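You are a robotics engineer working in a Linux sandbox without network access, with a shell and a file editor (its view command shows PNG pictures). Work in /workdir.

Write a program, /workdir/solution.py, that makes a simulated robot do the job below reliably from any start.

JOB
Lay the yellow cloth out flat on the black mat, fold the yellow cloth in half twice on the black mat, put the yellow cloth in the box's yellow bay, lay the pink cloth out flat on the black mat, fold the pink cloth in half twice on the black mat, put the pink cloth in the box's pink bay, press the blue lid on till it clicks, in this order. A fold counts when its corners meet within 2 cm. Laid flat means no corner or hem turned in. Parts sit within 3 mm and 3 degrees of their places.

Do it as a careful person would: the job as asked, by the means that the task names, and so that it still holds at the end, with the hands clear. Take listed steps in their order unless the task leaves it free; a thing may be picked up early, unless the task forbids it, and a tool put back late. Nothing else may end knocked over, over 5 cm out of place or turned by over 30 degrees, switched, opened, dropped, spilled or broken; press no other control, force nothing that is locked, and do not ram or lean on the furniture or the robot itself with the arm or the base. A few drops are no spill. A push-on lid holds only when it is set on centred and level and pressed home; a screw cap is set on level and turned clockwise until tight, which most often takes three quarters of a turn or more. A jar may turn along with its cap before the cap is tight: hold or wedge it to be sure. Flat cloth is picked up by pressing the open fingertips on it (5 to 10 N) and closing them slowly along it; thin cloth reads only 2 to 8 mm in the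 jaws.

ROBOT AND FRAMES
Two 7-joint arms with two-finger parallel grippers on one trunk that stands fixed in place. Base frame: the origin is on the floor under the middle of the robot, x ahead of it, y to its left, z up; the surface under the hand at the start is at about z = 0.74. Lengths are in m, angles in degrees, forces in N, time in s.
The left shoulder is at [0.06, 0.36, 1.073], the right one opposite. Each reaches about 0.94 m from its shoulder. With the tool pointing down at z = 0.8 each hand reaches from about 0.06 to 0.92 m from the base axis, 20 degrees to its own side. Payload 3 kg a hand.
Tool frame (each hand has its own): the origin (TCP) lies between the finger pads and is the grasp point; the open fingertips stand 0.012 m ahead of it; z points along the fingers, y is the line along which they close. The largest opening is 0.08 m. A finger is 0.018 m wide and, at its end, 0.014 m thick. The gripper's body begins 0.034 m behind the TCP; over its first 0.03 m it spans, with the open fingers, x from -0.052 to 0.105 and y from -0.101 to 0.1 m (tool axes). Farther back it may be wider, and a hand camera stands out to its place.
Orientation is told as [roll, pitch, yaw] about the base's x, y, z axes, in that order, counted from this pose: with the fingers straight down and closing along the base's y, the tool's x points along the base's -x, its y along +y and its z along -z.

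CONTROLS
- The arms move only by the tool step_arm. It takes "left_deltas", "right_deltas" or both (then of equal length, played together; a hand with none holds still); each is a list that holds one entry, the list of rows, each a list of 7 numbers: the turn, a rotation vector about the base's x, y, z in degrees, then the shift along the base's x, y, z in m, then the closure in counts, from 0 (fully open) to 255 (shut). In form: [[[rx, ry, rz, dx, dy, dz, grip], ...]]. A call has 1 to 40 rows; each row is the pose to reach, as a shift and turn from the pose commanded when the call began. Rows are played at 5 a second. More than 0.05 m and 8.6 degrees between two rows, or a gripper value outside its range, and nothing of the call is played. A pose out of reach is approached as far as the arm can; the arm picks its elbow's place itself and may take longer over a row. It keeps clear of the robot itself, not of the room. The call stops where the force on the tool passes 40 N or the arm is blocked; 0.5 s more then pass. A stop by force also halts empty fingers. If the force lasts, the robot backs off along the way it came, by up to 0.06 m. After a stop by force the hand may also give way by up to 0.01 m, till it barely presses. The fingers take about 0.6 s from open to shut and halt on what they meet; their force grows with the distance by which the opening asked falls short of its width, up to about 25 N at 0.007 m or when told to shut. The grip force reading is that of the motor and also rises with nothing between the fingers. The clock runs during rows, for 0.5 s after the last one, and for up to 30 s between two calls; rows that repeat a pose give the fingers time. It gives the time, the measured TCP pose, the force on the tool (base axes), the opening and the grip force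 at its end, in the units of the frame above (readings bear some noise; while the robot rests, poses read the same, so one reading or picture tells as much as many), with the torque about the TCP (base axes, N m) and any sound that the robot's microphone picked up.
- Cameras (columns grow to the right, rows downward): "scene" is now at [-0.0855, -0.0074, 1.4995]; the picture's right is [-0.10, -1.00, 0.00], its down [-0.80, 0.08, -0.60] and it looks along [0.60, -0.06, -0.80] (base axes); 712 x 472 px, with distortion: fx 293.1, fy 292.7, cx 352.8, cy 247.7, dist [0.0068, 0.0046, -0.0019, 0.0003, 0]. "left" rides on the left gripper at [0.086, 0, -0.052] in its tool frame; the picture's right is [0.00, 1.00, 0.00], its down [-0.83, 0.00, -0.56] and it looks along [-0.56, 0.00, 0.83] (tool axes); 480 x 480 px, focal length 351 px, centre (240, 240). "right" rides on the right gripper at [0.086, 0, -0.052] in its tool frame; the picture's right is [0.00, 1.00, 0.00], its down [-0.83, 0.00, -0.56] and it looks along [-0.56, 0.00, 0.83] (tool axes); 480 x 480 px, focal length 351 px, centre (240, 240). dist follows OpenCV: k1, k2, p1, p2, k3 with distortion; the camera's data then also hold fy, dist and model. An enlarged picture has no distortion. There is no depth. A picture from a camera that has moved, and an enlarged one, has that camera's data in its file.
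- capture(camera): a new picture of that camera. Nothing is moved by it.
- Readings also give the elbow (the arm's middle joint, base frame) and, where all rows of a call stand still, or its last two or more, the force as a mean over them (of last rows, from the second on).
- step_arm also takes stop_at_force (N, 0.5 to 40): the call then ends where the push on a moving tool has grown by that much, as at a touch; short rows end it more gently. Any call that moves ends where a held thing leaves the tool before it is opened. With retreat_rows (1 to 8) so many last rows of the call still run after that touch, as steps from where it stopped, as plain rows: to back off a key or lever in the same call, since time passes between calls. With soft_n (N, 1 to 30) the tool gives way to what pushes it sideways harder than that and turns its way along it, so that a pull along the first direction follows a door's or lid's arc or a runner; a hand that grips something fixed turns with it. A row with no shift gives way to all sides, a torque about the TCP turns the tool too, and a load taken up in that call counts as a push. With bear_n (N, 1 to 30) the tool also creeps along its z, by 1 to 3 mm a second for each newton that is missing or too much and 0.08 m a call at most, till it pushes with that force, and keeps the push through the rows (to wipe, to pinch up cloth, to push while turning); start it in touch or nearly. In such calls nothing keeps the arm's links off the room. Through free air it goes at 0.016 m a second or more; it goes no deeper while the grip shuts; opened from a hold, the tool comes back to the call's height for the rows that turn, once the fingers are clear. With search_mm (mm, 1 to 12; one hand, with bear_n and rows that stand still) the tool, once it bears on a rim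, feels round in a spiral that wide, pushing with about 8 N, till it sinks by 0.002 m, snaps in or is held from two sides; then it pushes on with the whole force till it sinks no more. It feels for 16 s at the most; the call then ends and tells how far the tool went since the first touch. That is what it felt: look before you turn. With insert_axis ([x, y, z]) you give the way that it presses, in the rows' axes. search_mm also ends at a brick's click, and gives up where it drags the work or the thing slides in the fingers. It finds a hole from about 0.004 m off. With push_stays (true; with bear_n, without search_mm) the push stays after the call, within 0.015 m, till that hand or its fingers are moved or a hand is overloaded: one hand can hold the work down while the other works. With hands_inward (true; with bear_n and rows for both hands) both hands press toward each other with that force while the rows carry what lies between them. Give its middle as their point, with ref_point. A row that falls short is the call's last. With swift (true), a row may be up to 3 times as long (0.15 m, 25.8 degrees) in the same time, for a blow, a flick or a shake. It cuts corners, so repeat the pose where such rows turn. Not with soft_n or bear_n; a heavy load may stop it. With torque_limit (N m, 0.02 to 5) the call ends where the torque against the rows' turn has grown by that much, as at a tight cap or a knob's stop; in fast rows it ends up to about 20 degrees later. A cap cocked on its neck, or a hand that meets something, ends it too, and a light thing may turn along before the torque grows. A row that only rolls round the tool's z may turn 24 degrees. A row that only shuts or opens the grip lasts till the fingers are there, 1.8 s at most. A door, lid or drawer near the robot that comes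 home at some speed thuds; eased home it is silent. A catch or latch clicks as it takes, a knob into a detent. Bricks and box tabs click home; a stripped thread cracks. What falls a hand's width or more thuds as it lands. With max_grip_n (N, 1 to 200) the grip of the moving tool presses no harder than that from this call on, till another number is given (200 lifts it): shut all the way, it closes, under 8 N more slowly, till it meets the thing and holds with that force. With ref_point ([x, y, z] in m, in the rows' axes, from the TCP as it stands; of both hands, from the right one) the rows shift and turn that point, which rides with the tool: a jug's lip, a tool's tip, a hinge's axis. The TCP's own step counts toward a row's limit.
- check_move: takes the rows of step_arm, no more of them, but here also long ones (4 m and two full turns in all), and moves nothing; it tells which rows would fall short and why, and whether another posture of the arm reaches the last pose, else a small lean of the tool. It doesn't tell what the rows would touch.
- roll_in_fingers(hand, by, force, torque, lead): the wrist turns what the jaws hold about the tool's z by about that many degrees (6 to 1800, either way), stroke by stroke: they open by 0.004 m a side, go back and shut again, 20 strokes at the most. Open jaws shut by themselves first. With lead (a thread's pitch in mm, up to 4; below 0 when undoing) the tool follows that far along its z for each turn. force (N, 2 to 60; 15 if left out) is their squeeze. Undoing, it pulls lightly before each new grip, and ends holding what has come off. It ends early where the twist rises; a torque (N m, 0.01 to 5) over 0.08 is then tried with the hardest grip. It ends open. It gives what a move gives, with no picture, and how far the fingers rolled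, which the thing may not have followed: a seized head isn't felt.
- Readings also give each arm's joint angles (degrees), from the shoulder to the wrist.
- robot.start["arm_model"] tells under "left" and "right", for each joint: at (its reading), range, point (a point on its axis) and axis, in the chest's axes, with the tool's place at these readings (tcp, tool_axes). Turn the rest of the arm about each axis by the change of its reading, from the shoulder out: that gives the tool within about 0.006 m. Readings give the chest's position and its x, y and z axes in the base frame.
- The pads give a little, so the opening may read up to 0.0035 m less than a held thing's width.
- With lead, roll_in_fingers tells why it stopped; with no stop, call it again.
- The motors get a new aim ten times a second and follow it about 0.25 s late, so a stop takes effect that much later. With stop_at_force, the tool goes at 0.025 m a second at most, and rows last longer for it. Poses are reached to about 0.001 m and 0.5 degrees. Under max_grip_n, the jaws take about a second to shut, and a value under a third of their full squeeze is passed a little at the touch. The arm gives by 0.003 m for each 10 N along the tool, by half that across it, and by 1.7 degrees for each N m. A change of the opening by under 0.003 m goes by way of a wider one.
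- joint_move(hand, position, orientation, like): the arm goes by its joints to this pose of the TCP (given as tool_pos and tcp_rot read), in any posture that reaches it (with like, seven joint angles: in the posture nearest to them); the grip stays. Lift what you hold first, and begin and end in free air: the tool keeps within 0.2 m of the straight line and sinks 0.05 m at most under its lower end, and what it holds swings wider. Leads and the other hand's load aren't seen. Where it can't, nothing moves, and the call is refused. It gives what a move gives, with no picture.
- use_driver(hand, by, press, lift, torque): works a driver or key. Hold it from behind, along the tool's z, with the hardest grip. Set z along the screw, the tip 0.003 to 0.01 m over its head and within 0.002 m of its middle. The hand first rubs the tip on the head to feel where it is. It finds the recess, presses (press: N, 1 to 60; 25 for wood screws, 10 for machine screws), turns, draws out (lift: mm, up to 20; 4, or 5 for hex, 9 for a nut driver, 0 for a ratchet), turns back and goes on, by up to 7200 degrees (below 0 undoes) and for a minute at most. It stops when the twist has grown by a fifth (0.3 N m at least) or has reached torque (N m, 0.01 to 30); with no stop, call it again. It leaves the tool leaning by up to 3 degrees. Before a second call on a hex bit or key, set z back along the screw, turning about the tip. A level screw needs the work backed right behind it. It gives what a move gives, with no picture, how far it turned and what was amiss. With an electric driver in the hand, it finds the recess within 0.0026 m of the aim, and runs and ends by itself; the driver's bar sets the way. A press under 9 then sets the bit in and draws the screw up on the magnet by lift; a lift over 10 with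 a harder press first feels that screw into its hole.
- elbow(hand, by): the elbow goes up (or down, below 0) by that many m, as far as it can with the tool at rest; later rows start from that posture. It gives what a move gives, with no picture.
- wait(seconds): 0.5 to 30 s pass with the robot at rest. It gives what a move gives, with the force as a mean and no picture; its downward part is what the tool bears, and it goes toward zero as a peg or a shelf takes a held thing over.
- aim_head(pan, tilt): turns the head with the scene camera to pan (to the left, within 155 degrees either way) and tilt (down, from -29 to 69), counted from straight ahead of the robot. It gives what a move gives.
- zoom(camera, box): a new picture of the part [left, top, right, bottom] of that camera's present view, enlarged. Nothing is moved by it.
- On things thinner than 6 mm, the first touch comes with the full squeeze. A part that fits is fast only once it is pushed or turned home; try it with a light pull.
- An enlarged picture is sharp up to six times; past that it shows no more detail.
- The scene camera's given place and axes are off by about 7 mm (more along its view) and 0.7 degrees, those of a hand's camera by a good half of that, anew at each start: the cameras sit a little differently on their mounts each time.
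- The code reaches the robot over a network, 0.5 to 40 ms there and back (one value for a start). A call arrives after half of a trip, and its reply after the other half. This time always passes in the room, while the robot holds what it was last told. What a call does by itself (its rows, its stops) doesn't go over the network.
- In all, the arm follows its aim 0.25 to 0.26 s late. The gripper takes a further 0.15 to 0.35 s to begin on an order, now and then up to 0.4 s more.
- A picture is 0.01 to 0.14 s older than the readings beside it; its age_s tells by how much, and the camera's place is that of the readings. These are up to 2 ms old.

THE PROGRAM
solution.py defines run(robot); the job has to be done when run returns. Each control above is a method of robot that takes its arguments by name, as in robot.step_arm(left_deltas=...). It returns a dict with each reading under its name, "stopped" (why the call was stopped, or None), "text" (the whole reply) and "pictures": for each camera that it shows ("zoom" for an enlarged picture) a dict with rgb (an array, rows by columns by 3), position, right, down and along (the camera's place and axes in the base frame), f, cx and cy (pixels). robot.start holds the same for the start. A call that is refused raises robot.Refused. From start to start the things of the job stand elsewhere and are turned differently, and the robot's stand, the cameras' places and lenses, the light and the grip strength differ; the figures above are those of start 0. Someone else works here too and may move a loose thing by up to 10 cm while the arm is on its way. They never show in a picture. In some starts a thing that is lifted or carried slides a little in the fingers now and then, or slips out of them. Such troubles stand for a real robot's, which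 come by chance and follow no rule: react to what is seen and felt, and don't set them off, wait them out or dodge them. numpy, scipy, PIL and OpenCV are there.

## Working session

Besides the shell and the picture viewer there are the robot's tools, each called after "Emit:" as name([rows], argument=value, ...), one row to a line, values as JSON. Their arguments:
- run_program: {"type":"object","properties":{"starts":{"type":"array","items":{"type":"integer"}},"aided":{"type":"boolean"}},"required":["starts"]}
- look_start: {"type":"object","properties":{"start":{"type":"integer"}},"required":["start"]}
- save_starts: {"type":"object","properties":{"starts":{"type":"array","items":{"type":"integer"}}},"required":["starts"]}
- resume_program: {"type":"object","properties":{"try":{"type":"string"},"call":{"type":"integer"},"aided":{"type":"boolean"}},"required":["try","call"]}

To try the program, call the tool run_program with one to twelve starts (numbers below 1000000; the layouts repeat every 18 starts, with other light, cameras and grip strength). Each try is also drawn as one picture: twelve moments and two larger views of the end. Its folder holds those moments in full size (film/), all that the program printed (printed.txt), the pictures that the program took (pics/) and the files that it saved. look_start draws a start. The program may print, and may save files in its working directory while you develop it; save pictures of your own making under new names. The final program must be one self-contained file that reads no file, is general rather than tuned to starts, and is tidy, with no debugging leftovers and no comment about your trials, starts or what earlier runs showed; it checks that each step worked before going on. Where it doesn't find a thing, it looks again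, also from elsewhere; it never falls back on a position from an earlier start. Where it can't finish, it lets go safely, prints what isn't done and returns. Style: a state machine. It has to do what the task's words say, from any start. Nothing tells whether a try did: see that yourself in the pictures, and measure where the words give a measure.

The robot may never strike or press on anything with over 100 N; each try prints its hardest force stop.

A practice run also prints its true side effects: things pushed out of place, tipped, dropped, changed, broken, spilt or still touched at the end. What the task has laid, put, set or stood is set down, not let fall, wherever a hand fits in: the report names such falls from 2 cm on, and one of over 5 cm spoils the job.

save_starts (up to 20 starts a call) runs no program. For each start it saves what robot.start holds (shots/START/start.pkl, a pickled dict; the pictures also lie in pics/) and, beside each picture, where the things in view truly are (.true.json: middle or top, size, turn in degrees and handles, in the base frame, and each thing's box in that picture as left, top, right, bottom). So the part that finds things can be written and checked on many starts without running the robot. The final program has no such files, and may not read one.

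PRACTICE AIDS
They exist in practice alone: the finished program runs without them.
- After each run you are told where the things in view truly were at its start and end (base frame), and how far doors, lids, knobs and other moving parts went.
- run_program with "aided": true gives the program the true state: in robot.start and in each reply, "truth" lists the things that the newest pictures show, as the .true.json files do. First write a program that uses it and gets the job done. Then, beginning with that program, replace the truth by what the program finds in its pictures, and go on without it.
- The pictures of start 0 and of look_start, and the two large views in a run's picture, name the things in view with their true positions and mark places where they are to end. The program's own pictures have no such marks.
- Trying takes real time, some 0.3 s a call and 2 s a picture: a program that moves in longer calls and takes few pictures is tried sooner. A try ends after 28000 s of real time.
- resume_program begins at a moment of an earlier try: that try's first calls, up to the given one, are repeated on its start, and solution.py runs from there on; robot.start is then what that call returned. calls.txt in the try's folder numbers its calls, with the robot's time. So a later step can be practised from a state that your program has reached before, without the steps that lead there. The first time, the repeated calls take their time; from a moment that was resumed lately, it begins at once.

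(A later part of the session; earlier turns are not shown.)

View /workdir/dev/m.png

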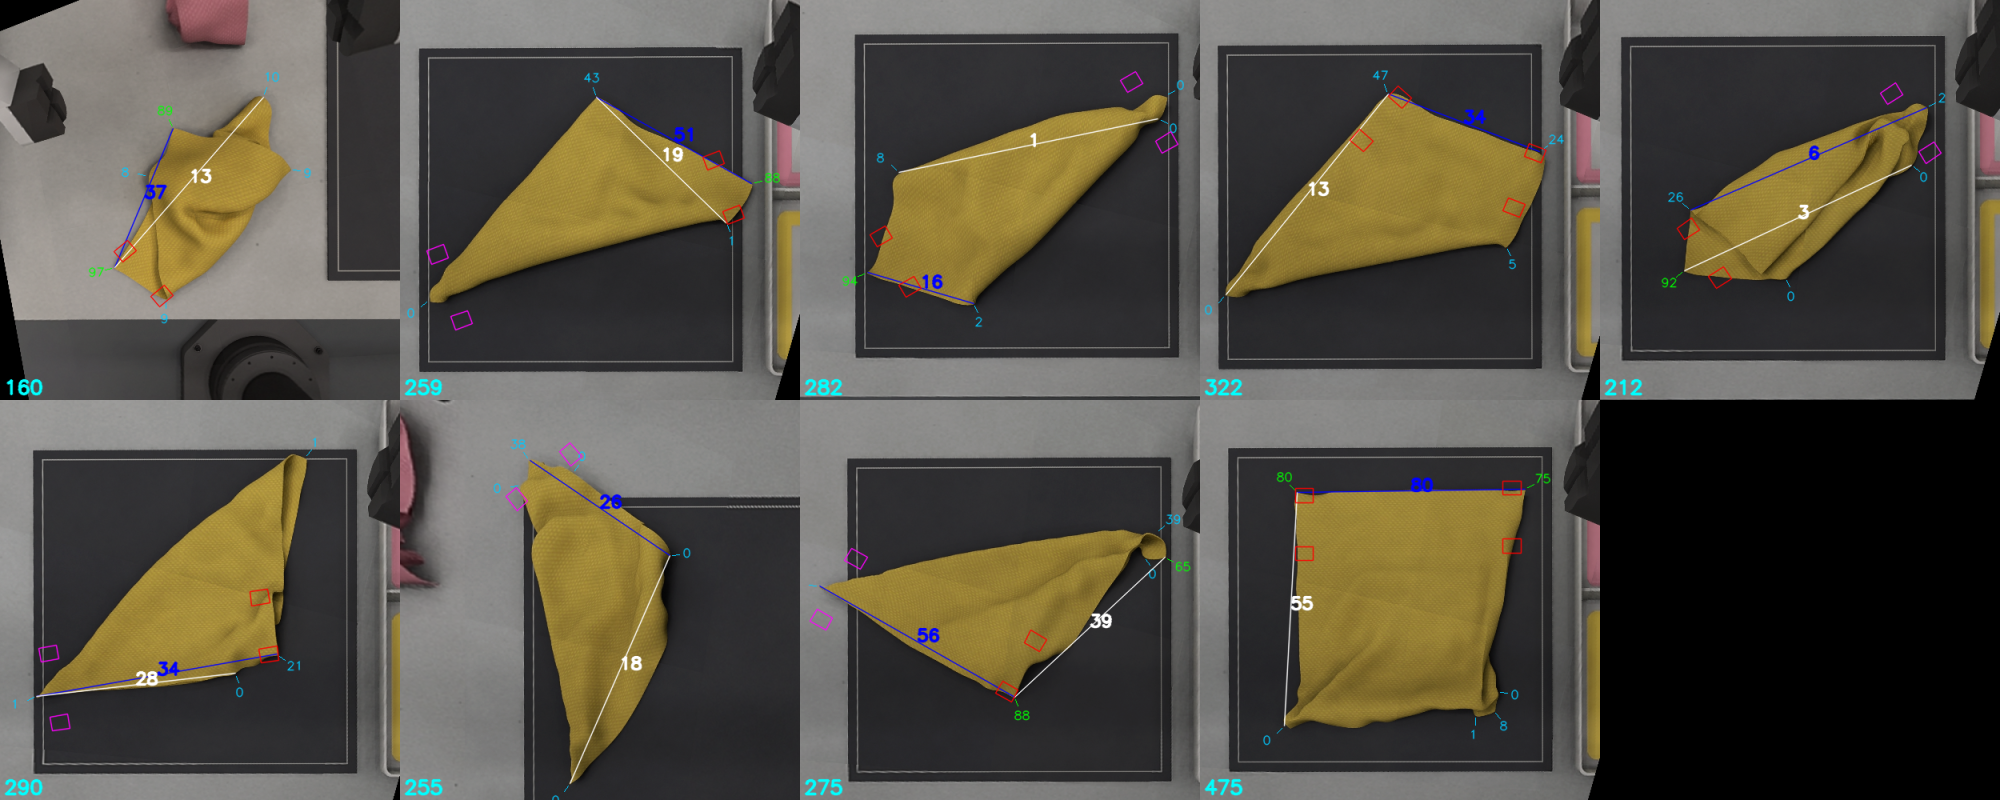

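```bash
cd /workdir/dev; ls -la . old; cat mk.sh; cat p1_core.py
```

```text
.:
total 7632
drwxr-xr-x 3 agent agent    4096 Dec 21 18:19 .
drwxr-xr-x 8 agent agent    4096 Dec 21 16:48 ..
-rw-r--r-- 1 agent agent     385 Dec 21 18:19 e20.py
-rw-r--r-- 1 agent agent   54723 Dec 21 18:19 lib.py
-rw-r--r-- 1 agent agent     720 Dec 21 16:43 load.py
-rwxr-xr-x 1 agent agent     281 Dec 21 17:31 log.sh
-rw-r--r-- 1 agent agent 1820574 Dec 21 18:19 m.png
-rw-r--r-- 1 agent agent  891054 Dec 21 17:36 m0.png
-rw-r--r-- 1 agent agent 2486515 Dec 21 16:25 m1.png
-rw-r--r-- 1 agent agent 2430045 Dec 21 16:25 m2.png
-rwxr-xr-x 1 agent agent     330 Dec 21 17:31 mk.sh
-rw-r--r-- 1 agent agent     767 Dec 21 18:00 mont.py
drwxr-xr-x 2 agent agent    4096 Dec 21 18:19 old
-rw-r--r-- 1 agent agent    1787 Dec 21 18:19 p0_dev.py
-rw-r--r-- 1 agent agent   20322 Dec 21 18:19 p1_core.py
-rw-r--r-- 1 agent agent   12675 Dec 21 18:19 p2_cloth.py
-rw-r--r-- 1 agent agent    9084 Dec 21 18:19 p4_plan.py
-rw-r--r-- 1 agent agent    9418 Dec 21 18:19 p5_hands.py
-rw-r--r-- 1 agent agent    1437 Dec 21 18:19 p9_draw.py
-rw-r--r-- 1 agent agent     444 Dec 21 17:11 t7.py
-rw-r--r-- 1 agent agent     612 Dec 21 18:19 t8.py
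-rw-r--r-- 1 agent agent    4529 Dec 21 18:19 x1.py

old:
total 164
drwxr-xr-x 2 agent agent 4096 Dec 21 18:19 .
drwxr-xr-x 3 agent agent 4096 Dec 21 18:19 ..
-rw-r--r-- 1 agent agent 1332 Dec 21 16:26 e1.py
-rw-r--r-- 1 agent agent  654 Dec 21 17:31 e10.py
-rw-r--r-- 1 agent agent 2848 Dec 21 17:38 e11.py
-rw-r--r-- 1 agent agent 2248 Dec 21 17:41 e12.py
-rw-r--r-- 1 agent agent 2262 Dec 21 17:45 e13.py
-rw-r--r-- 1 agent agent 2493 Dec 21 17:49 e14.py
-rw-r--r-- 1 agent agent 1775 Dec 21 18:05 e15.py
-rw-r--r-- 1 agent agent 1889 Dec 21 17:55 e16.py
-rw-r--r-- 1 agent agent 1459 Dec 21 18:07 e17.py
-rw-r--r-- 1 agent agent 1298 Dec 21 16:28 e2.py
-rw-r--r-- 1 agent agent 2161 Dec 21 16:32 e3.py
-rw-r--r-- 1 agent agent 6171 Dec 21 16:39 e4.py
-rw-r--r-- 1 agent agent 7276 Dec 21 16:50 e5.py
-rw-r--r-- 1 agent agent  398 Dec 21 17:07 e6.py
-rw-r--r-- 1 agent agent  466 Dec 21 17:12 e7.py
-rw-r--r-- 1 agent agent 2131 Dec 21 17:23 e8.py
-rw-r--r-- 1 agent agent 2953 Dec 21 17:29 e9.py
-rw-r--r-- 1 agent agent 8816 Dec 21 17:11 old_p2.txt
-rw-r--r-- 1 agent agent 6577 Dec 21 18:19 p4_old.txt
-rw-r--r-- 1 agent agent 2252 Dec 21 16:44 t1.py
-rw-r--r-- 1 agent agent  718 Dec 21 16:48 t2.py
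-rw-r--r-- 1 agent agent  388 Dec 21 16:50 t3.py
-rw-r--r-- 1 agent agent  345 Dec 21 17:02 t4.py
-rw-r--r-- 1 agent agent  539 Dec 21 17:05 t5.py
-rw-r--r-- 1 agent agent 2742 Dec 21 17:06 t6.py
-rw-r--r-- 1 agent agent 4055 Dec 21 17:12 xf.py
-rw-r--r-- 1 agent agent  853 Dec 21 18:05 xh.py
-rw-r--r-- 1 agent agent 5474 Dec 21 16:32 xlib.py
-rw-r--r-- 1 agent agent 6381 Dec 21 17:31 xs.py
-rw-r--r-- 1 agent agent 1224 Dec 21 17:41 xt.py
-rw-r--r-- 1 agent agent 7040 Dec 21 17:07 xw.py
#!/bin/bash
cd /workdir/dev
cat $(ls p[1-7]_*.py) p0_dev.py p9_draw.py > lib.py
if [ -n "$1" ]; then cat lib.py "$@" > ../solution.py; else cat lib.py p8_run.py > ../solution.py; fi
echo '
_run = run
def run(robot):
    try: _run(robot)
    finally: print(" " * 2500 + ".")' >> ../solution.py
python3 -m py_compile ../solution.py
"""Flatten, fold and box two cloths with a two-armed robot, then press the lid on."""
import copy
import functools
import itertools
import math

import cv2
import numpy as np
from scipy import ndimage, optimize
from scipy.spatial.transform import Rotation

HANDS = ("left", "right")
SIDE = {"left": 1.0, "right": -1.0}
SHOULDER = {"left": np.array([0.06, 0.36, 1.073]), "right": np.array([0.06, -0.36, 1.073])}
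TOOL_DOWN = np.diag([-1.0, 1.0, -1.0])
CAMERA_PLACE = np.array([0.086, 0.0, -0.052])
CAMERA_LEAN = math.atan2(0.56, 0.83)
TIP = 0.012
OPEN = 0.08
TABLE_Z = 0.74
MAT_Z = 0.742
MAT_SIZE = 0.33
CLOTH_SIZE = 0.25
BOX_SIZE = (0.35, 0.176)
RIM_Z = 0.78
FLOOR_Z = 0.744


# ---------------------------------------------------------------- geometry

def unit(v):
    v = np.asarray(v, float)
    return v / max(np.linalg.norm(v), 1e-12)


def dist(a, b):
    return float(np.linalg.norm(np.asarray(a, float) - np.asarray(b, float)))


def perp(v):
    return np.array([-v[1], v[0]])


def cross(a, b):
    return a[..., 0] * b[..., 1] - a[..., 1] * b[..., 0]


def heading(v):
    return math.degrees(math.atan2(v[1], v[0]))


def direction(degrees):
    return np.array([math.cos(math.radians(degrees)), math.sin(math.radians(degrees))])


def wrap(angle, period=360.0, about=0.0):
    """The angle, shifted by whole periods to lie nearest to `about`."""
    return (angle - about + period / 2) % period - period / 2 + about


def pose(xy, z, yaw=0.0, pitch=0.0, roll=0.0):
    """A tool pose as x, y, z, roll, pitch, yaw."""
    return np.array([xy[0], xy[1], z, roll, pitch, yaw], float)


def tool_axes(p):
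    return Rotation.from_euler("xyz", p[3:], degrees=True).as_matrix() @ TOOL_DOWN


def aimed(eye, target, yaw=0.0):
    """The tool pose that puts the hand camera at `eye`, looking at `target`."""
    d = Rotation.from_euler("z", -yaw, degrees=True).apply(unit(np.subtract(target, eye)))
    roll = math.asin(np.clip(d[1] / math.cos(CAMERA_LEAN), -1, 1))
    pitch = math.atan2(math.tan(CAMERA_LEAN), math.cos(roll)) - math.atan2(d[0], -d[2])
    p = pose(eye, eye[2], yaw, math.degrees(pitch), math.degrees(roll))
    p[:3] -= tool_axes(p) @ CAMERA_PLACE
    return p


def stretch_of_arm(hand, p):
    """Distance from the shoulder to the wrist at a tool pose; the arm is straight at 0.719 m."""
    z = tool_axes(p)[:, 2]
    flange = p[:3] - 0.207 * z
    back = SHOULDER[hand] - flange
    return dist(flange + 0.088 * unit(back - z * (back @ z)), SHOULDER[hand])


# ---------------------------------------------------------------- arms

class Mishap(Exception):
    """A step did not go as planned."""


class Arms:
    """Both arms, driven through absolute tool poses."""

    def __init__(self, robot):
        self.robot = robot
        self.reply = robot.start
        self.aim = {h: np.zeros(6) for h in HANDS}
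        self.gap = {}
        for h in HANDS:
            self.aim[h] = self.measured(h)
            self.gap[h] = OPEN if self.width(h) > 0.07 else 0.0

    def measured(self, hand):
        p = np.array([*self.reply[hand + "_tool_pos"], *self.reply[hand + "_tcp_rot"]], float)
        p[5] = wrap(p[5], about=self.aim[hand][5])
        return p

    def force(self, hand):
        return np.array(self.reply[hand + "_contact_force"], float)

    def width(self, hand):
        return self.reply[hand + "_grip_width"]

    def _deltas(self, hand, poses, gaps):
        start = self.aim[hand]
        undo = tool_axes(start).T
        rows = []
        for p, gap in zip(poses, gaps):
            turn = Rotation.from_matrix(tool_axes(p) @ undo).as_rotvec(degrees=True)
            closure = int(round(255 * (1 - np.clip(gap / OPEN, 0, 1))))
            rows.append([*map(float, turn), *map(float, p[:3] - start[:3]), closure])
        return [rows]

    def play(self, rows, gaps=None, **options):
        """Play equally long lists of poses; False if the robot stopped short."""
        count = len(next(iter(rows.values())))
        gaps = {h: (gaps or {}).get(h, [self.gap[h]] * count) for h in rows}
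        first = 0
        while first < count:
            last = first + 1
            while (last < min(count, first + 40)
                   and all(abs(rows[h][last][5] - self.aim[h][5]) < 160 for h in rows)):
                last += 1
            deltas = {h + "_deltas": self._deltas(h, rows[h][first:last], gaps[h][first:last]) for h in rows}
            self.reply = self.robot.step_arm(**deltas, **options)
            stopped = bool(self.reply["stopped"])
            trace("step", self, options)  # DEV
            for h in rows:
                self.aim[h] = np.array(rows[h][last - 1], float)
                self.gap[h] = gaps[h][last - 1]
                found = self.measured(h)
                astray = dist(found[:3], self.aim[h][:3]) > 0.012 or np.abs(found - self.aim[h])[3:].max() > 4
                if stopped or astray or "bear_n" in options or "out of reach" in self.reply["text"]:
                    stopped |= astray and "out of reach" in self.reply["text"]
                    self.aim[h] = found
            if stopped:
                return False
            first = last
        return True

    def rows_through(self, ways, step, turn):
        """Rows that lead the hands, in step with each other, through their way points."""
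        rows = {h: [] for h in ways}
        at = {h: self.aim[h] for h in ways}
        for goals in zip(*ways.values()):
            goals = dict(zip(ways, goals))
            count = max(max(dist(goals[h][:3], at[h][:3]) / step, dist(goals[h][3:], at[h][3:]) / turn)
                        for h in ways)
            count = max(1, math.ceil(count))
            for h in ways:
                rows[h] += [at[h] + (goals[h] - at[h]) * (i + 1) / count for i in range(count)]
            at = goals
        return rows

    def move(self, ways, step=0.045, turn=8.0, rest=0, **options):
        ways = {h: np.atleast_2d(w) for h, w in ways.items()}
        rows = self.rows_through(ways, step, turn)
        return self.play({h: r + [r[-1]] * rest for h, r in rows.items()}, **options)

    def go(self, ways, **options):
        """A move that has to reach its end."""
        if not self.move(ways, **options):
            raise Mishap(self.reply["stopped"] or "a pose was out of reach")

    def travel(self, ways, rest=0):
        """A quick move through free air."""
        self.go(ways, step=0.085, turn=16.0, rest=rest, swift=True)

    def shifted(self, hand, dx=0.0, dy=0.0, dz=0.0):
        return self.aim[hand] + [dx, dy, dz, 0, 0, 0]

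    def set_gap(self, gaps, **options):
        return self.play({h: [self.aim[h]] for h in gaps}, {h: [g] for h, g in gaps.items()}, **options)


# ---------------------------------------------------------------- cameras

class View:
    """A picture together with its camera, corrected by the mount's calibrated error."""

    def __init__(self, camera, picture, error):
        self.camera = camera
        self.rgb = np.ascontiguousarray(picture["rgb"], np.uint8)
        self.focal = np.array([picture["f"], picture.get("fy", picture["f"])], float)
        self.centre = np.array([picture["cx"], picture["cy"]], float) - 0.5
        self.lens = np.array(picture.get("dist", np.zeros(5)), float)
        self.given_eye = np.array(picture["position"], float)
        self.given_axes = np.column_stack([picture["right"], picture["down"], picture["along"]])
        self.correct(error)

    def correct(self, error):
        self.eye = self.given_eye + self.given_axes @ error[:3]
        self.axes = self.given_axes @ Rotation.from_rotvec(error[3:]).as_matrix()

    def pixels(self, points):
        local = (np.asarray(points, float) - self.eye) @ self.axes
        depth = np.maximum(local[..., 2], 1e-6)
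        x, y = local[..., 0] / depth, local[..., 1] / depth
        if self.lens.any():
            k1, k2, p1, p2, k3 = self.lens
            r2 = np.minimum(x * x + y * y, 4.0)
            k = 1 + r2 * (k1 + r2 * (k2 + r2 * k3))
            x, y = (x * k + 2 * p1 * x * y + p2 * (r2 + 2 * x * x),
                    y * k + p1 * (r2 + 2 * y * y) + 2 * p2 * x * y)
        return np.stack([x, y], -1) * self.focal + self.centre

    def on_plane(self, pixels, z):
        """Where the rays through these pixels meet the level plane at height z."""
        flat = (np.asarray(pixels, float).reshape(-1, 2) - self.centre) / self.focal
        if self.lens.any():
            flat = cv2.undistortPoints(flat[:, None], np.eye(3), self.lens)[:, 0]
        rays = np.column_stack([flat, np.ones(len(flat))]) @ self.axes.T
        return self.eye[:2] + rays[:, :2] * ((z - self.eye[2]) / rays[:, 2:])

    def sample(self, xy, z):
        """The colours seen at an array of points on the level plane at height z."""
        points = np.concatenate([xy, np.broadcast_to(z, xy.shape[:-1])[..., None]], -1)
        where = self.pixels(points).astype(np.float32)
        return cv2.remap(self.rgb, where[..., 0], where[..., 1], cv2.INTER_LINEAR)

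    def from_above(self, grid, z, image=None):
        """The picture (or an image of its size) redrawn on a map of the level plane at height z."""
        image = self.rgb if image is None else image
        if self.lens.any():
            where = self.pixels(with_height(grid.points, z)).astype(np.float32)
            return cv2.remap(image, where[..., 0], where[..., 1], cv2.INTER_LINEAR)
        to_world = np.column_stack([[0, -grid.cell, 0], [-grid.cell, 0, 0], [*grid.origin, z] - self.eye])
        lens = np.array([[self.focal[0], 0, self.centre[0]], [0, self.focal[1], self.centre[1]], [0, 0, 1]])
        return cv2.warpPerspective(image, lens @ self.axes.T @ to_world, (grid.size, grid.size),
                                   flags=cv2.INTER_LINEAR | cv2.WARP_INVERSE_MAP)

    def raised(self, xy, z_from, z_to):
        """Points seen on one level plane, moved along their rays to another."""
        return self.eye[:2] + (xy - self.eye[:2]) * (self.eye[2] - z_to) / (self.eye[2] - z_from)


class Grid:
    """A square map of the table: rows run toward the robot, columns to its right."""

    def __init__(self, centre, half, cell):
        self.cell = cell
        self.size = int(round(2 * half / cell))
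        self.origin = np.asarray(centre[:2], float) + (self.size - 1) * cell / 2

    def points(self):
        return self.xy(np.stack(np.meshgrid(np.arange(self.size), np.arange(self.size)), -1))

    def cells(self, mask):
        return self.xy(np.argwhere(mask)[:, ::-1])

    def xy(self, pixels):
        return self.origin - np.asarray(pixels, float)[..., ::-1] * self.cell

    def pixels(self, xy):
        return ((self.origin - np.asarray(xy, float)) / self.cell)[..., ::-1]

    def read(self, image, xy):
        at = np.clip(np.round(self.pixels(xy)).astype(int), 0, self.size - 1)
        return image[at[..., 1], at[..., 0]]

    def fill(self, polygon):
        image = np.zeros((self.size, self.size), np.uint8)
        cv2.fillPoly(image, [np.round(self.pixels(polygon) * 8).astype(np.int32)], 1, shift=3)
        return image > 0


class Eyes:
    """The three cameras and what is known of their mounting errors."""

    def __init__(self, robot):
        self.robot = robot
        self.error = {camera: np.zeros(6) for camera in ("scene", *HANDS)}

    def capture(self, camera):
        picture = self.robot.capture(camera=camera)["pictures"][camera]
        return View(camera, picture, self.error[camera])

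    def zoom(self, camera, box):
        picture = self.robot.zoom(camera=camera, box=[float(b) for b in box])["pictures"]["zoom"]
        return View(camera, picture, self.error[camera])

    def zoom_on(self, whole, points):
        """An enlarged picture of the part of the view `whole` that holds these points."""
        height, width = whole.rgb.shape[:2]
        pixels = whole.pixels(points)
        low, high = pixels.min(0), pixels.max(0)
        scale = float(np.clip(max((high - low) / [width, height]), 1 / 6, 1.0))
        size = np.array([width, height]) * scale
        corner = np.clip((low + high - size) / 2, 0, [width, height] - size)
        return self.zoom(whole.camera, [*corner, *(corner + size)])

    def sharpen(self, whole, mask, factor=3):
        """A hand camera's view at a finer scale, pieced together from enlargements of the masked part."""
        fine = copy.copy(whole)
        fine.rgb = cv2.resize(whole.rgb, None, fx=factor, fy=factor, interpolation=cv2.INTER_CUBIC)
        fine.focal, fine.centre = whole.focal * factor, (whole.centre + 0.5) * factor - 0.5
        size = len(mask) // factor
        wanted = cv2.dilate(mask.astype(np.uint8), disc(4)) > 0
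        starts = []
        for used in (np.flatnonzero(wanted.any(0)), np.flatnonzero(wanted.any(1))):
            low, span = used[0], used[-1] + 1 - used[0]
            count = math.ceil(span / size)
            row = low + (span - count * size) // 2 + size * np.arange(count)
            starts.append(np.clip(row, 0, len(mask) - size))
        for left, top in itertools.product(*starts):
            if mask[top:top + size, left:left + size].any():
                tile = self.zoom(whole.camera, [left, top, left + size, top + size])
                target = fine.rgb[top * factor:(top + size) * factor, left * factor:(left + size) * factor]
                piece = cv2.resize(tile.rgb, target.shape[1::-1]).astype(np.float32)
                target[:] = np.clip(piece * (target.mean((0, 1)) / piece.mean((0, 1))), 0, 255)
        return fine


class Rectangle:
    """A level rectangle: its middle, the heading of its first axis and its two side lengths."""

    def __init__(self, centre, yaw, size):
        self.centre = np.array(centre, float)
        self.yaw = float(yaw)
        self.size = np.array(size, float)

    @property
    def axes(self):
        return np.array([direction(self.yaw), direction(self.yaw + 90)])

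    def at(self, local):
        return self.centre + np.asarray(local, float) @ self.axes

    def local(self, xy):
        return (np.asarray(xy, float) - self.centre) @ self.axes.T

    def corners(self, grow=0.0):
        return self.at(np.array([[1, 1], [-1, 1], [-1, -1], [1, -1]]) * (self.size / 2 + grow))

    def outside(self, xy):
        """How far points lie outside (below 0: inside) the rectangle."""
        return (np.abs(self.local(xy)) - self.size / 2).max(-1)

    @staticmethod
    def around(points, yaw_near=0.0):
        """The smallest rectangle round the points, its first axis within 45 degrees of yaw_near."""
        angle = cv2.minAreaRect((np.asarray(points) * 1000).astype(np.float32))[2]
        box = Rectangle((0, 0), wrap(angle, 90, yaw_near), (0, 0))
        local = box.local(points)
        low, high = local.min(0), local.max(0)
        return Rectangle(box.at((low + high) / 2), box.yaw, high - low)


def with_height(xy, z):
    xy = np.asarray(xy, float)
    return np.concatenate([xy, np.full(xy.shape[:-1] + (1,), z)], -1)


def disc(radius):
    return cv2.getStructuringElement(cv2.MORPH_ELLIPSE, (2 * radius + 1, 2 * radius + 1))


def opened(mask, radius):
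    return cv2.morphologyEx(mask.astype(np.uint8), cv2.MORPH_OPEN, disc(radius)) > 0


def closed(mask, radius):
    return cv2.morphologyEx(mask.astype(np.uint8), cv2.MORPH_CLOSE, disc(radius)) > 0


def blobs(mask, least=1):
    """The connected parts of a mask with at least so many pixels, the largest first."""
    count, labels, stats, _ = cv2.connectedComponentsWithStats(mask.astype(np.uint8))
    order = sorted(range(1, count), key=lambda i: -stats[i, cv2.CC_STAT_AREA])
    return [labels == i for i in order if stats[i, cv2.CC_STAT_AREA] >= least]


def colour_mask(rgb, colour):
    hsv = cv2.cvtColor(cv2.GaussianBlur(rgb, (3, 3), 0), cv2.COLOR_RGB2HSV).astype(int)
    hue, saturation, value = hsv[..., 0] * 2, hsv[..., 1], hsv[..., 2]
    if colour == "yellow":
        return (hue > 32) & (hue < 72) & (saturation > 115) & (value > 35)
    if colour == "pink":
        return ((hue > 310) | (hue < 12)) & (saturation > 62) & (value > 45)
    return (hue > 200) & (hue < 240) & (saturation > 125) & (value > 30)


# ---------------------------------------------------------------- the mat and the calibration

def find_mat(view):
    """The dark square on the table, or None."""
    grid = Grid((0.6, 0.0), 0.55, 0.003)
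    rgb = view.from_above(grid, MAT_Z)
    value = rgb.max(2).astype(float)
    side = int(MAT_SIZE / grid.cell)
    inner = ndimage.uniform_filter(value, int(side * 0.85))
    rough = np.sqrt(np.maximum(ndimage.uniform_filter(value ** 2, int(side * 0.85)) - inner ** 2, 0))
    ring = (ndimage.uniform_filter(value, side + 16) * (side + 16) ** 2
            - ndimage.uniform_filter(value, side) * side ** 2) / ((side + 16) ** 2 - side ** 2)
    score = (ring - inner - rough) / (ring + 20)
    row, column = np.unravel_index(np.argmax(score), score.shape)
    dark = opened(closed(value < (inner[row, column] + ring[row, column]) / 2, 1), 4)
    for blob in blobs(dark, side * side // 2):
        if blob[row, column]:
            mat = Rectangle.around(grid.points[blob])
            if np.abs(mat.size - MAT_SIZE).max() < 0.03:
                return Rectangle(mat.centre, mat.yaw, (MAT_SIZE, MAT_SIZE))
    return None


def border_line_pixels(view, line, reach):
    """Pixels on the light line printed along the mat's edge, with the side that each belongs to."""
    found, sides = [], []
    offsets = np.arange(-reach, reach, 0.00025)
    along = np.linspace(-0.9, 0.9, 25) * line.size[0] / 2
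    dark = np.percentile(view.sample(Grid(line.centre, 0.14, 0.01).points, MAT_Z).min(2), 25)
    for side in range(4):
        out = direction(line.yaw + 90 * side)
        points = (line.centre + out * (line.size[0] / 2 + offsets)[None, :, None]
                  + perp(out) * along[:, None, None])
        profiles = np.mean([view.sample(points + perp(out) * s, MAT_Z).astype(float).min(2)
                            for s in (-0.002, 0.0, 0.002)], 0)
        profiles = ndimage.gaussian_filter1d(profiles, 2.0, axis=1)
        flanks = np.maximum(profiles[:, :-32], profiles[:, 32:])
        ridge = (profiles[:, 16:-16] - flanks) * (flanks < 1.3 * dark + 10)
        for profile, strength, row in zip(profiles, ridge, points):
            k = int(np.argmax(strength)) + 16
            ground = max(profile[k - 16], profile[k + 16])
            if strength.max() > 0.25 * ground + 6:
                weight = np.maximum(profile[k - 12:k + 13] - (profile[k] + ground) / 2, 0)
                found.append(weight @ row[k - 12:k + 13] / weight.sum())
                sides.append(side)
    return view.pixels(with_height(np.reshape(found, (-1, 2)), MAT_Z)), np.array(sides, int)


def calibrate(eyes, views, mat):
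    """Fit the cameras' mounting errors and the mat's place to its printed line in several views."""
    cameras = list(eyes.error)
    spread = np.concatenate([[0.007] * 3 + [0.012] * 3 if c == "scene" else [0.004] * 3 + [0.007] * 3
                             for c in cameras])

    def unpack(x):
        for view in views:
            k = 4 + 6 * cameras.index(view.camera)
            view.correct(x[k:k + 6])
        return Rectangle(x[:2], math.degrees(x[2]), (x[3], x[3]))

    def misfit(x, seen):
        line = unpack(x)
        outward = np.array([direction(line.yaw + 90 * side) for side in range(4)])
        parts = [(((view.on_plane(pixels, MAT_Z) - line.centre) * outward[sides]).sum(1) - x[3] / 2) / 0.001
                 for view, (pixels, sides) in zip(views, seen) if len(sides)]
        return np.concatenate(parts + [x[4:] / spread])

    x = np.concatenate([mat.centre, [math.radians(mat.yaw), MAT_SIZE - 0.02], *eyes.error.values()])
    for reach in (0.055, 0.010):
        line = unpack(x)
        seen = [border_line_pixels(view, line, reach) for view in views]
        if sum(len(sides) for _, sides in seen) < 40 * len(views):
            return None
        x = optimize.least_squares(misfit, x, args=(seen,), loss="soft_l1", x_scale=0.001).x
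    trace("calib", x, misfit(x, seen), [len(s) for _, s in seen])  # DEV
    line = unpack(x)
    for i, camera in enumerate(cameras):
        eyes.error[camera] = x[4 + 6 * i:10 + 6 * i]
    return Rectangle(line.centre, line.yaw, (MAT_SIZE, MAT_SIZE))
```

```bash
cd /workdir/dev; cat p2_cloth.py
```

```text
# ---------------------------------------------------------------- seeing a cloth

WEAVE_PERIOD = 0.0033
PINCH_GAP = 0.044
STRADDLE_GAP = 0.056


def cloth_mask(view, colour, cell):
    """The cloth in a picture whose pixels are `cell` wide; thin marks of its colour are left out."""
    mask = colour_mask(view.rgb, colour)
    cores = blobs(opened(mask, max(2, round(0.011 / cell))))
    if not cores:
        return None
    chroma = np.ptp(cv2.GaussianBlur(view.rgb, (3, 3), 0), axis=2)
    reach = max(2, round(0.002 / cell))
    rim = cv2.erode(mask.astype(np.uint8), disc(reach)) == 0
    mask &= ~(rim & (chroma < 0.45 * cv2.dilate(chroma, disc(reach))))
    return max(blobs(opened(mask, 1), cores[0].sum() // 2) or cores, key=lambda blob: (blob & cores[0]).sum())


def outline(mask, grid, spacing=0.001):
    """The mask's outer edge as evenly spaced points, anticlockwise seen from above."""
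    edge = max(cv2.findContours(mask.astype(np.uint8), cv2.RETR_EXTERNAL, cv2.CHAIN_APPROX_NONE)[0], key=len)
    points = ndimage.gaussian_filter1d(grid.xy(edge[:, 0]), 1.0, axis=0, mode="wrap")
    if cross(points, np.roll(points, -1, 0)).sum() < 0:
        points = points[::-1]
    points = np.vstack([points, points[:1]])
    length = np.concatenate([[0], np.cumsum(np.linalg.norm(np.diff(points, axis=0), axis=1))])
    at = np.arange(0, length[-1], spacing)
    return np.column_stack([np.interp(at, length, points[:, k]) for k in range(2)])


def inner_angles(points, arm):
    """The angle inside an anticlockwise outline at each point, between chords `arm` points long."""
    ahead, behind = np.roll(points, -arm, 0) - points, np.roll(points, arm, 0) - points
    return np.degrees(np.arctan2(cross(ahead, behind), (ahead * behind).sum(1))) % 360


def fit_line(points):
    """Middle, direction (from first to last point) and scatter of the best line through the points."""
    middle = points.mean(0)
    _, spread, axes = np.linalg.svd(points - middle, full_matrices=False)
    return middle, axes[0] * np.sign(axes[0] @ (points[-1] - points[0])), spread[1] / math.sqrt(len(points))


def weave_field(grey, core, cell):
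    """The threads' direction at every second pixel of a map, as a complex number of four times its heading."""
    mean = cv2.GaussianBlur(grey * core, (0, 0), 3) / (cv2.GaussianBlur(core, (0, 0), 3) + 1e-6)
    fine = np.clip(grey - mean, -0.06, 0.06) * core
    x = np.arange(-16, 17) * cell
    bell = np.exp(-0.5 * (x / 0.003) ** 2)
    total, moment = 1e-12, 0.0
    for angle in np.radians(np.arange(0, 180, 15)):
        down, right = (bell * np.exp(2j * np.pi * x * c / WEAVE_PERIOD) for c in (np.cos(angle), np.sin(angle)))
        rr, ii, ri, ir = (cv2.sepFilter2D(fine, -1, a, b)[::2, ::2] for a, b in (
            (right.real, down.real), (right.imag, down.imag), (right.real, down.imag), (right.imag, down.real)))
        power = cv2.GaussianBlur((rr - ii) ** 2 + (ri + ir) ** 2, (0, 0), 3) ** 2
        total, moment = total + power, moment - power * np.exp(4j * angle)
    return moment / total


class Rim:
    """The cloth's outline in one view. Hems run with the weave and stay bright; folds are shaded."""

    HEIGHT = 0.005

    def __init__(self, view, mask, grid):
        z = MAT_Z + self.HEIGHT
        self.view = view
        self.inside = view.from_above(grid, z, mask) > 127
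        self.grey = np.log(view.from_above(grid, z).astype(np.float32).sum(2) + 10)
        self.depth = cv2.distanceTransform(self.inside.astype(np.uint8), cv2.DIST_L2, 3) * grid.cell
        self.field = weave_field(self.grey, (self.depth > 0.0013).astype(np.float32), grid.cell)
        self.points = outline(self.inside, grid)
        self.sharpness = inner_angles(self.points, 5)
        tangent = np.roll(self.points, -6, 0) - np.roll(self.points, 6, 0)
        self.course = np.arctan2(tangent[:, 1], tangent[:, 0])
        inward = np.column_stack([-np.sin(self.course), np.cos(self.course)])
        at = np.clip(grid.pixels(self.points + 0.005 * inward), 0, grid.size - 1).astype(int) // 2
        self.weave = self.field[at[:, 1], at[:, 0]]
        deep, shallow = (np.mean([grid.read(self.grey, self.points + d * inward) for d in depths], 0)
                         for depths in ((0.006, 0.007, 0.008, 0.009), (0.0013, 0.0018, 0.0023)))
        self.shade = np.clip((ndimage.gaussian_filter1d(deep - shallow, 3, mode="wrap") - 0.02) / 0.08, 0, 1)

    def index_of(self, tip):
        seen = self.view.raised(tip.xy, MAT_Z + tip.height, MAT_Z + self.HEIGHT)
        return int(np.argmin(np.linalg.norm(self.points - seen, axis=1) * 12000 + self.sharpness))

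    def agreement(self, part, course):
        """1 where the weave runs along the course, -1 where it runs on the bias."""
        return float((self.weave[part] * np.exp(-4j * course)).real.mean())

    def corner_signs(self, tip):
        """Angle and bluntness of a tip, and the lesser agreement and greater shade of its two edges."""
        k = self.index_of(tip)
        arms = [(k + sense * np.arange(26)) % len(self.points) for sense in (1, -1)]
        ahead, behind = (heading(fit_line(self.points[arm[2:]])[1]) for arm in arms)
        (first, u, _), (second, v, _) = (fit_line(self.points[arm[3:13]]) for arm in arms)
        bluntness = 0.005
        if abs(cross(u, v)) > 0.2:
            meeting = first + u * cross(second - first, v) / cross(u, v)
            bluntness = min(np.linalg.norm(self.points - meeting, axis=1).min(), bluntness)
        agreement = min(self.agreement(arm[6:], math.radians(c)) for arm, c in zip(arms, (ahead, behind)))
        return (behind - ahead) % 360, bluntness, agreement, max(self.shade[arm[9:]].mean() for arm in arms)

    def edge_signs(self, a, b):
        """Length, agreement with the weave, shade and bulge of the outline from tip a anticlockwise to tip b."""
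        first, last = self.index_of(a), self.index_of(b)
        part = (first + np.arange(max((last - first) % len(self.points), 40))) % len(self.points)
        chord = unit(b.xy - a.xy)
        bulge = np.abs(cross(chord, self.points[part] - self.points[first])).max()
        length = np.linalg.norm(np.diff(self.points[np.append(part[::20], last)], axis=0), axis=1).sum()
        part = part[15:-15]
        return (length, self.agreement(part, math.radians(heading(chord))), self.agreement(part, self.course[part]),
                self.shade[part].mean(), bulge)


class Tip:
    """A point where the cloth's outline juts out: a real corner, or merely the end of a fold."""

    def __init__(self, xy, height):
        self.xy, self.height = xy, height
        self.out = None
        self.belief = 0.0


class Grip:
    """A place to pinch: the fingertips either press on the cloth or stand on both sides of it."""

    def __init__(self, xy, yaw=0.0, cost=0.0, pressed=True):
        self.xy, self.yaw, self.cost, self.pressed = xy, yaw, cost, pressed
        self.gap = PINCH_GAP if pressed else STRADDLE_GAP


class Sight:
    """A cloth as two views from different places show it."""

    def __init__(self, views, colour):
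        self.views, self.colour = views, colour
        self.masks, seen = [], []
        for view in views:
            mask = cloth_mask(view, colour, (view.eye[2] - MAT_Z) / view.focal[0])
            self.masks.append(mask.astype(np.uint8) * 255)
            seen.append(view.on_plane(np.argwhere(mask)[::50, ::-1], MAT_Z))
        low, high = np.vstack(seen).min(0), np.vstack(seen).max(0)
        self.grid = Grid((low + high) / 2, min(max(high - low) / 2, 0.35) + 0.02, 0.0005)
        self.cover = np.any([self.slice(self.grid, h) for h in (0.001, 0.004, 0.008, 0.012, 0.017, 0.023)], 0)
        self.footprint = self.slice(self.grid, 0.002)
        self.area = self.footprint.sum() * self.grid.cell ** 2
        self.cells = self.grid.cells(self.cover)[::7]
        self.centre = self.cells.mean(0)

    def slice(self, grid, height):
        """Where both views allow cloth at this height over the mat."""
        first, second = (v.from_above(grid, MAT_Z + height, m) > 127 for v, m in zip(self.views, self.masks))
        return first & second

    def locate(self, view, xy):
        """The tip that one view shows at xy, at the height where it best fits the other view."""
        heights = np.arange(0.0, 0.05, 0.0007)
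        places = [view.raised(xy, MAT_Z + Rim.HEIGHT, MAT_Z + height) for height in heights]
        misfits = []
        for place, height in zip(places, heights):
            grid = Grid(place, 0.007, 0.0005)
            first, second = (v.from_above(grid, MAT_Z + height, m) for v, m in zip(self.views, self.masks))
            misfits.append(cv2.absdiff(first, second).mean() / 255 + 0.5 * height)
        best = int(np.argmin(misfits))
        return Tip(places[best], heights[best])

    def rims(self):
        return [Rim(view, mask, self.grid) for view, mask in zip(self.views, self.masks)]

    def tips(self):
        found = []
        for rim in self.rims:
            fine = (rim.sharpness + inner_angles(rim.points, 14)) / 2
            for angles, apart in ((fine, 0.015), (inner_angles(rim.points, 30), 0.03)):
                peaks = (angles == ndimage.minimum_filter1d(angles, 21, mode="wrap")) & (angles < 150)
                found += [(apart, angles[k], rim.view, rim.points[k]) for k in np.flatnonzero(peaks)]
        tips = []
        for apart, _, view, xy in sorted(found, key=lambda f: f[:2]):
            tip = self.locate(view, xy)
            near = self.cells[np.linalg.norm(self.cells - tip.xy, axis=1) < 0.03]
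            if len(near) and all(dist(tip.xy, other.xy) > apart for other in tips):
                tip.out = unit(tip.xy - near.mean(0))
                tip.belief = corner_belief(*np.mean([rim.corner_signs(tip) for rim in self.rims], 0))
                tips.append(tip)
        return tips

    def grip_at(self, tip, yaw):
        """The best place near a tip for a hand with this yaw, or None."""
        along, across = np.meshgrid(*[np.arange(-100, 101) * 0.001] * 2)
        points = tip.xy + along[..., None] * direction(yaw) + across[..., None] * direction(yaw + 90)
        cloth = self.grid.read(self.cover, points).astype(np.float32)
        reach = np.hypot(along, across)

        def under_fingers(gap, grow):
            share = cv2.blur(cloth, (19 + 2 * grow, 15 + 2 * grow))
            return [np.roll(share, sense * round(gap * 500 + 7), 0) for sense in (1, -1)]

        support = np.minimum(*under_fingers(PINCH_GAP, 0))
        pressing = np.where(support > 0.5, reach / 0.03 - 0.6 * np.minimum(support, 0.75), 9.0)
        between = cv2.blur(cloth, (19, round(STRADDLE_GAP * 1000))) * STRADDLE_GAP
        free = (np.maximum(*under_fingers(STRADDLE_GAP, 2)) < 0.01) & (between > 0.009)
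        offset = np.linalg.norm(points - tip.xy + 0.02 * tip.out, axis=2)
        straddling = np.where(free, 0.6 + offset / 0.012 + abs(cross(direction(yaw), tip.out)), 9.0)
        costs = np.minimum(pressing, straddling)
        best = np.unravel_index(np.argmin(costs), costs.shape)
        if costs[best] > 1.6:
            return None
        return Grip(points[best], yaw, float(costs[best]), bool(pressing[best] <= straddling[best]))

    def rectangle(self):
        return Rectangle.around(self.edge)

    def edge(self):
        return outline(self.footprint, self.grid)

    def corners(self):
        """The tips nearest to the corners of the enclosing rectangle, anticlockwise from the far left."""
        return [min(self.tips, key=lambda tip: dist(tip.xy, c)) for c in self.rectangle.corners()]

    def edges(self):
        """Pairs of tips, anticlockwise, each with how much it looks like a whole hem."""
        for a, b in itertools.permutations(self.tips, 2):
            if 0.11 < dist(a.xy, b.xy) < 0.3:
                signs = np.mean([rim.edge_signs(a, b) for rim in self.rims], 0)
                yield hem_belief(*signs) * (0.6 + 0.4 * a.belief) * (0.6 + 0.4 * b.belief), a, b


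def corner_belief(angle, bluntness, agreement, shade):
    score = 0.5 - max(abs(angle - 90) - 8, 0) / 12 - (bluntness - 0.001) / 0.0007 + 2.5 * agreement - 2.0 * shade
    return 1 / (1 + math.exp(-score))


def hem_belief(length, along_chord, along_rim, shade, bulge):
    return float(np.interp(length, [0.10, 0.15, 0.23, 0.275, 0.32], [0.2, 0.55, 1.0, 1.0, 0.0])
                 * np.interp(0.6 * along_chord + 0.4 * along_rim, [-0.5, 0.0, 0.8], [0.0, 0.3, 1.0])
                 * (1 - 0.5 * shade) * np.interp(bulge, [0.02, 0.07], [1.0, 0.0]))
```

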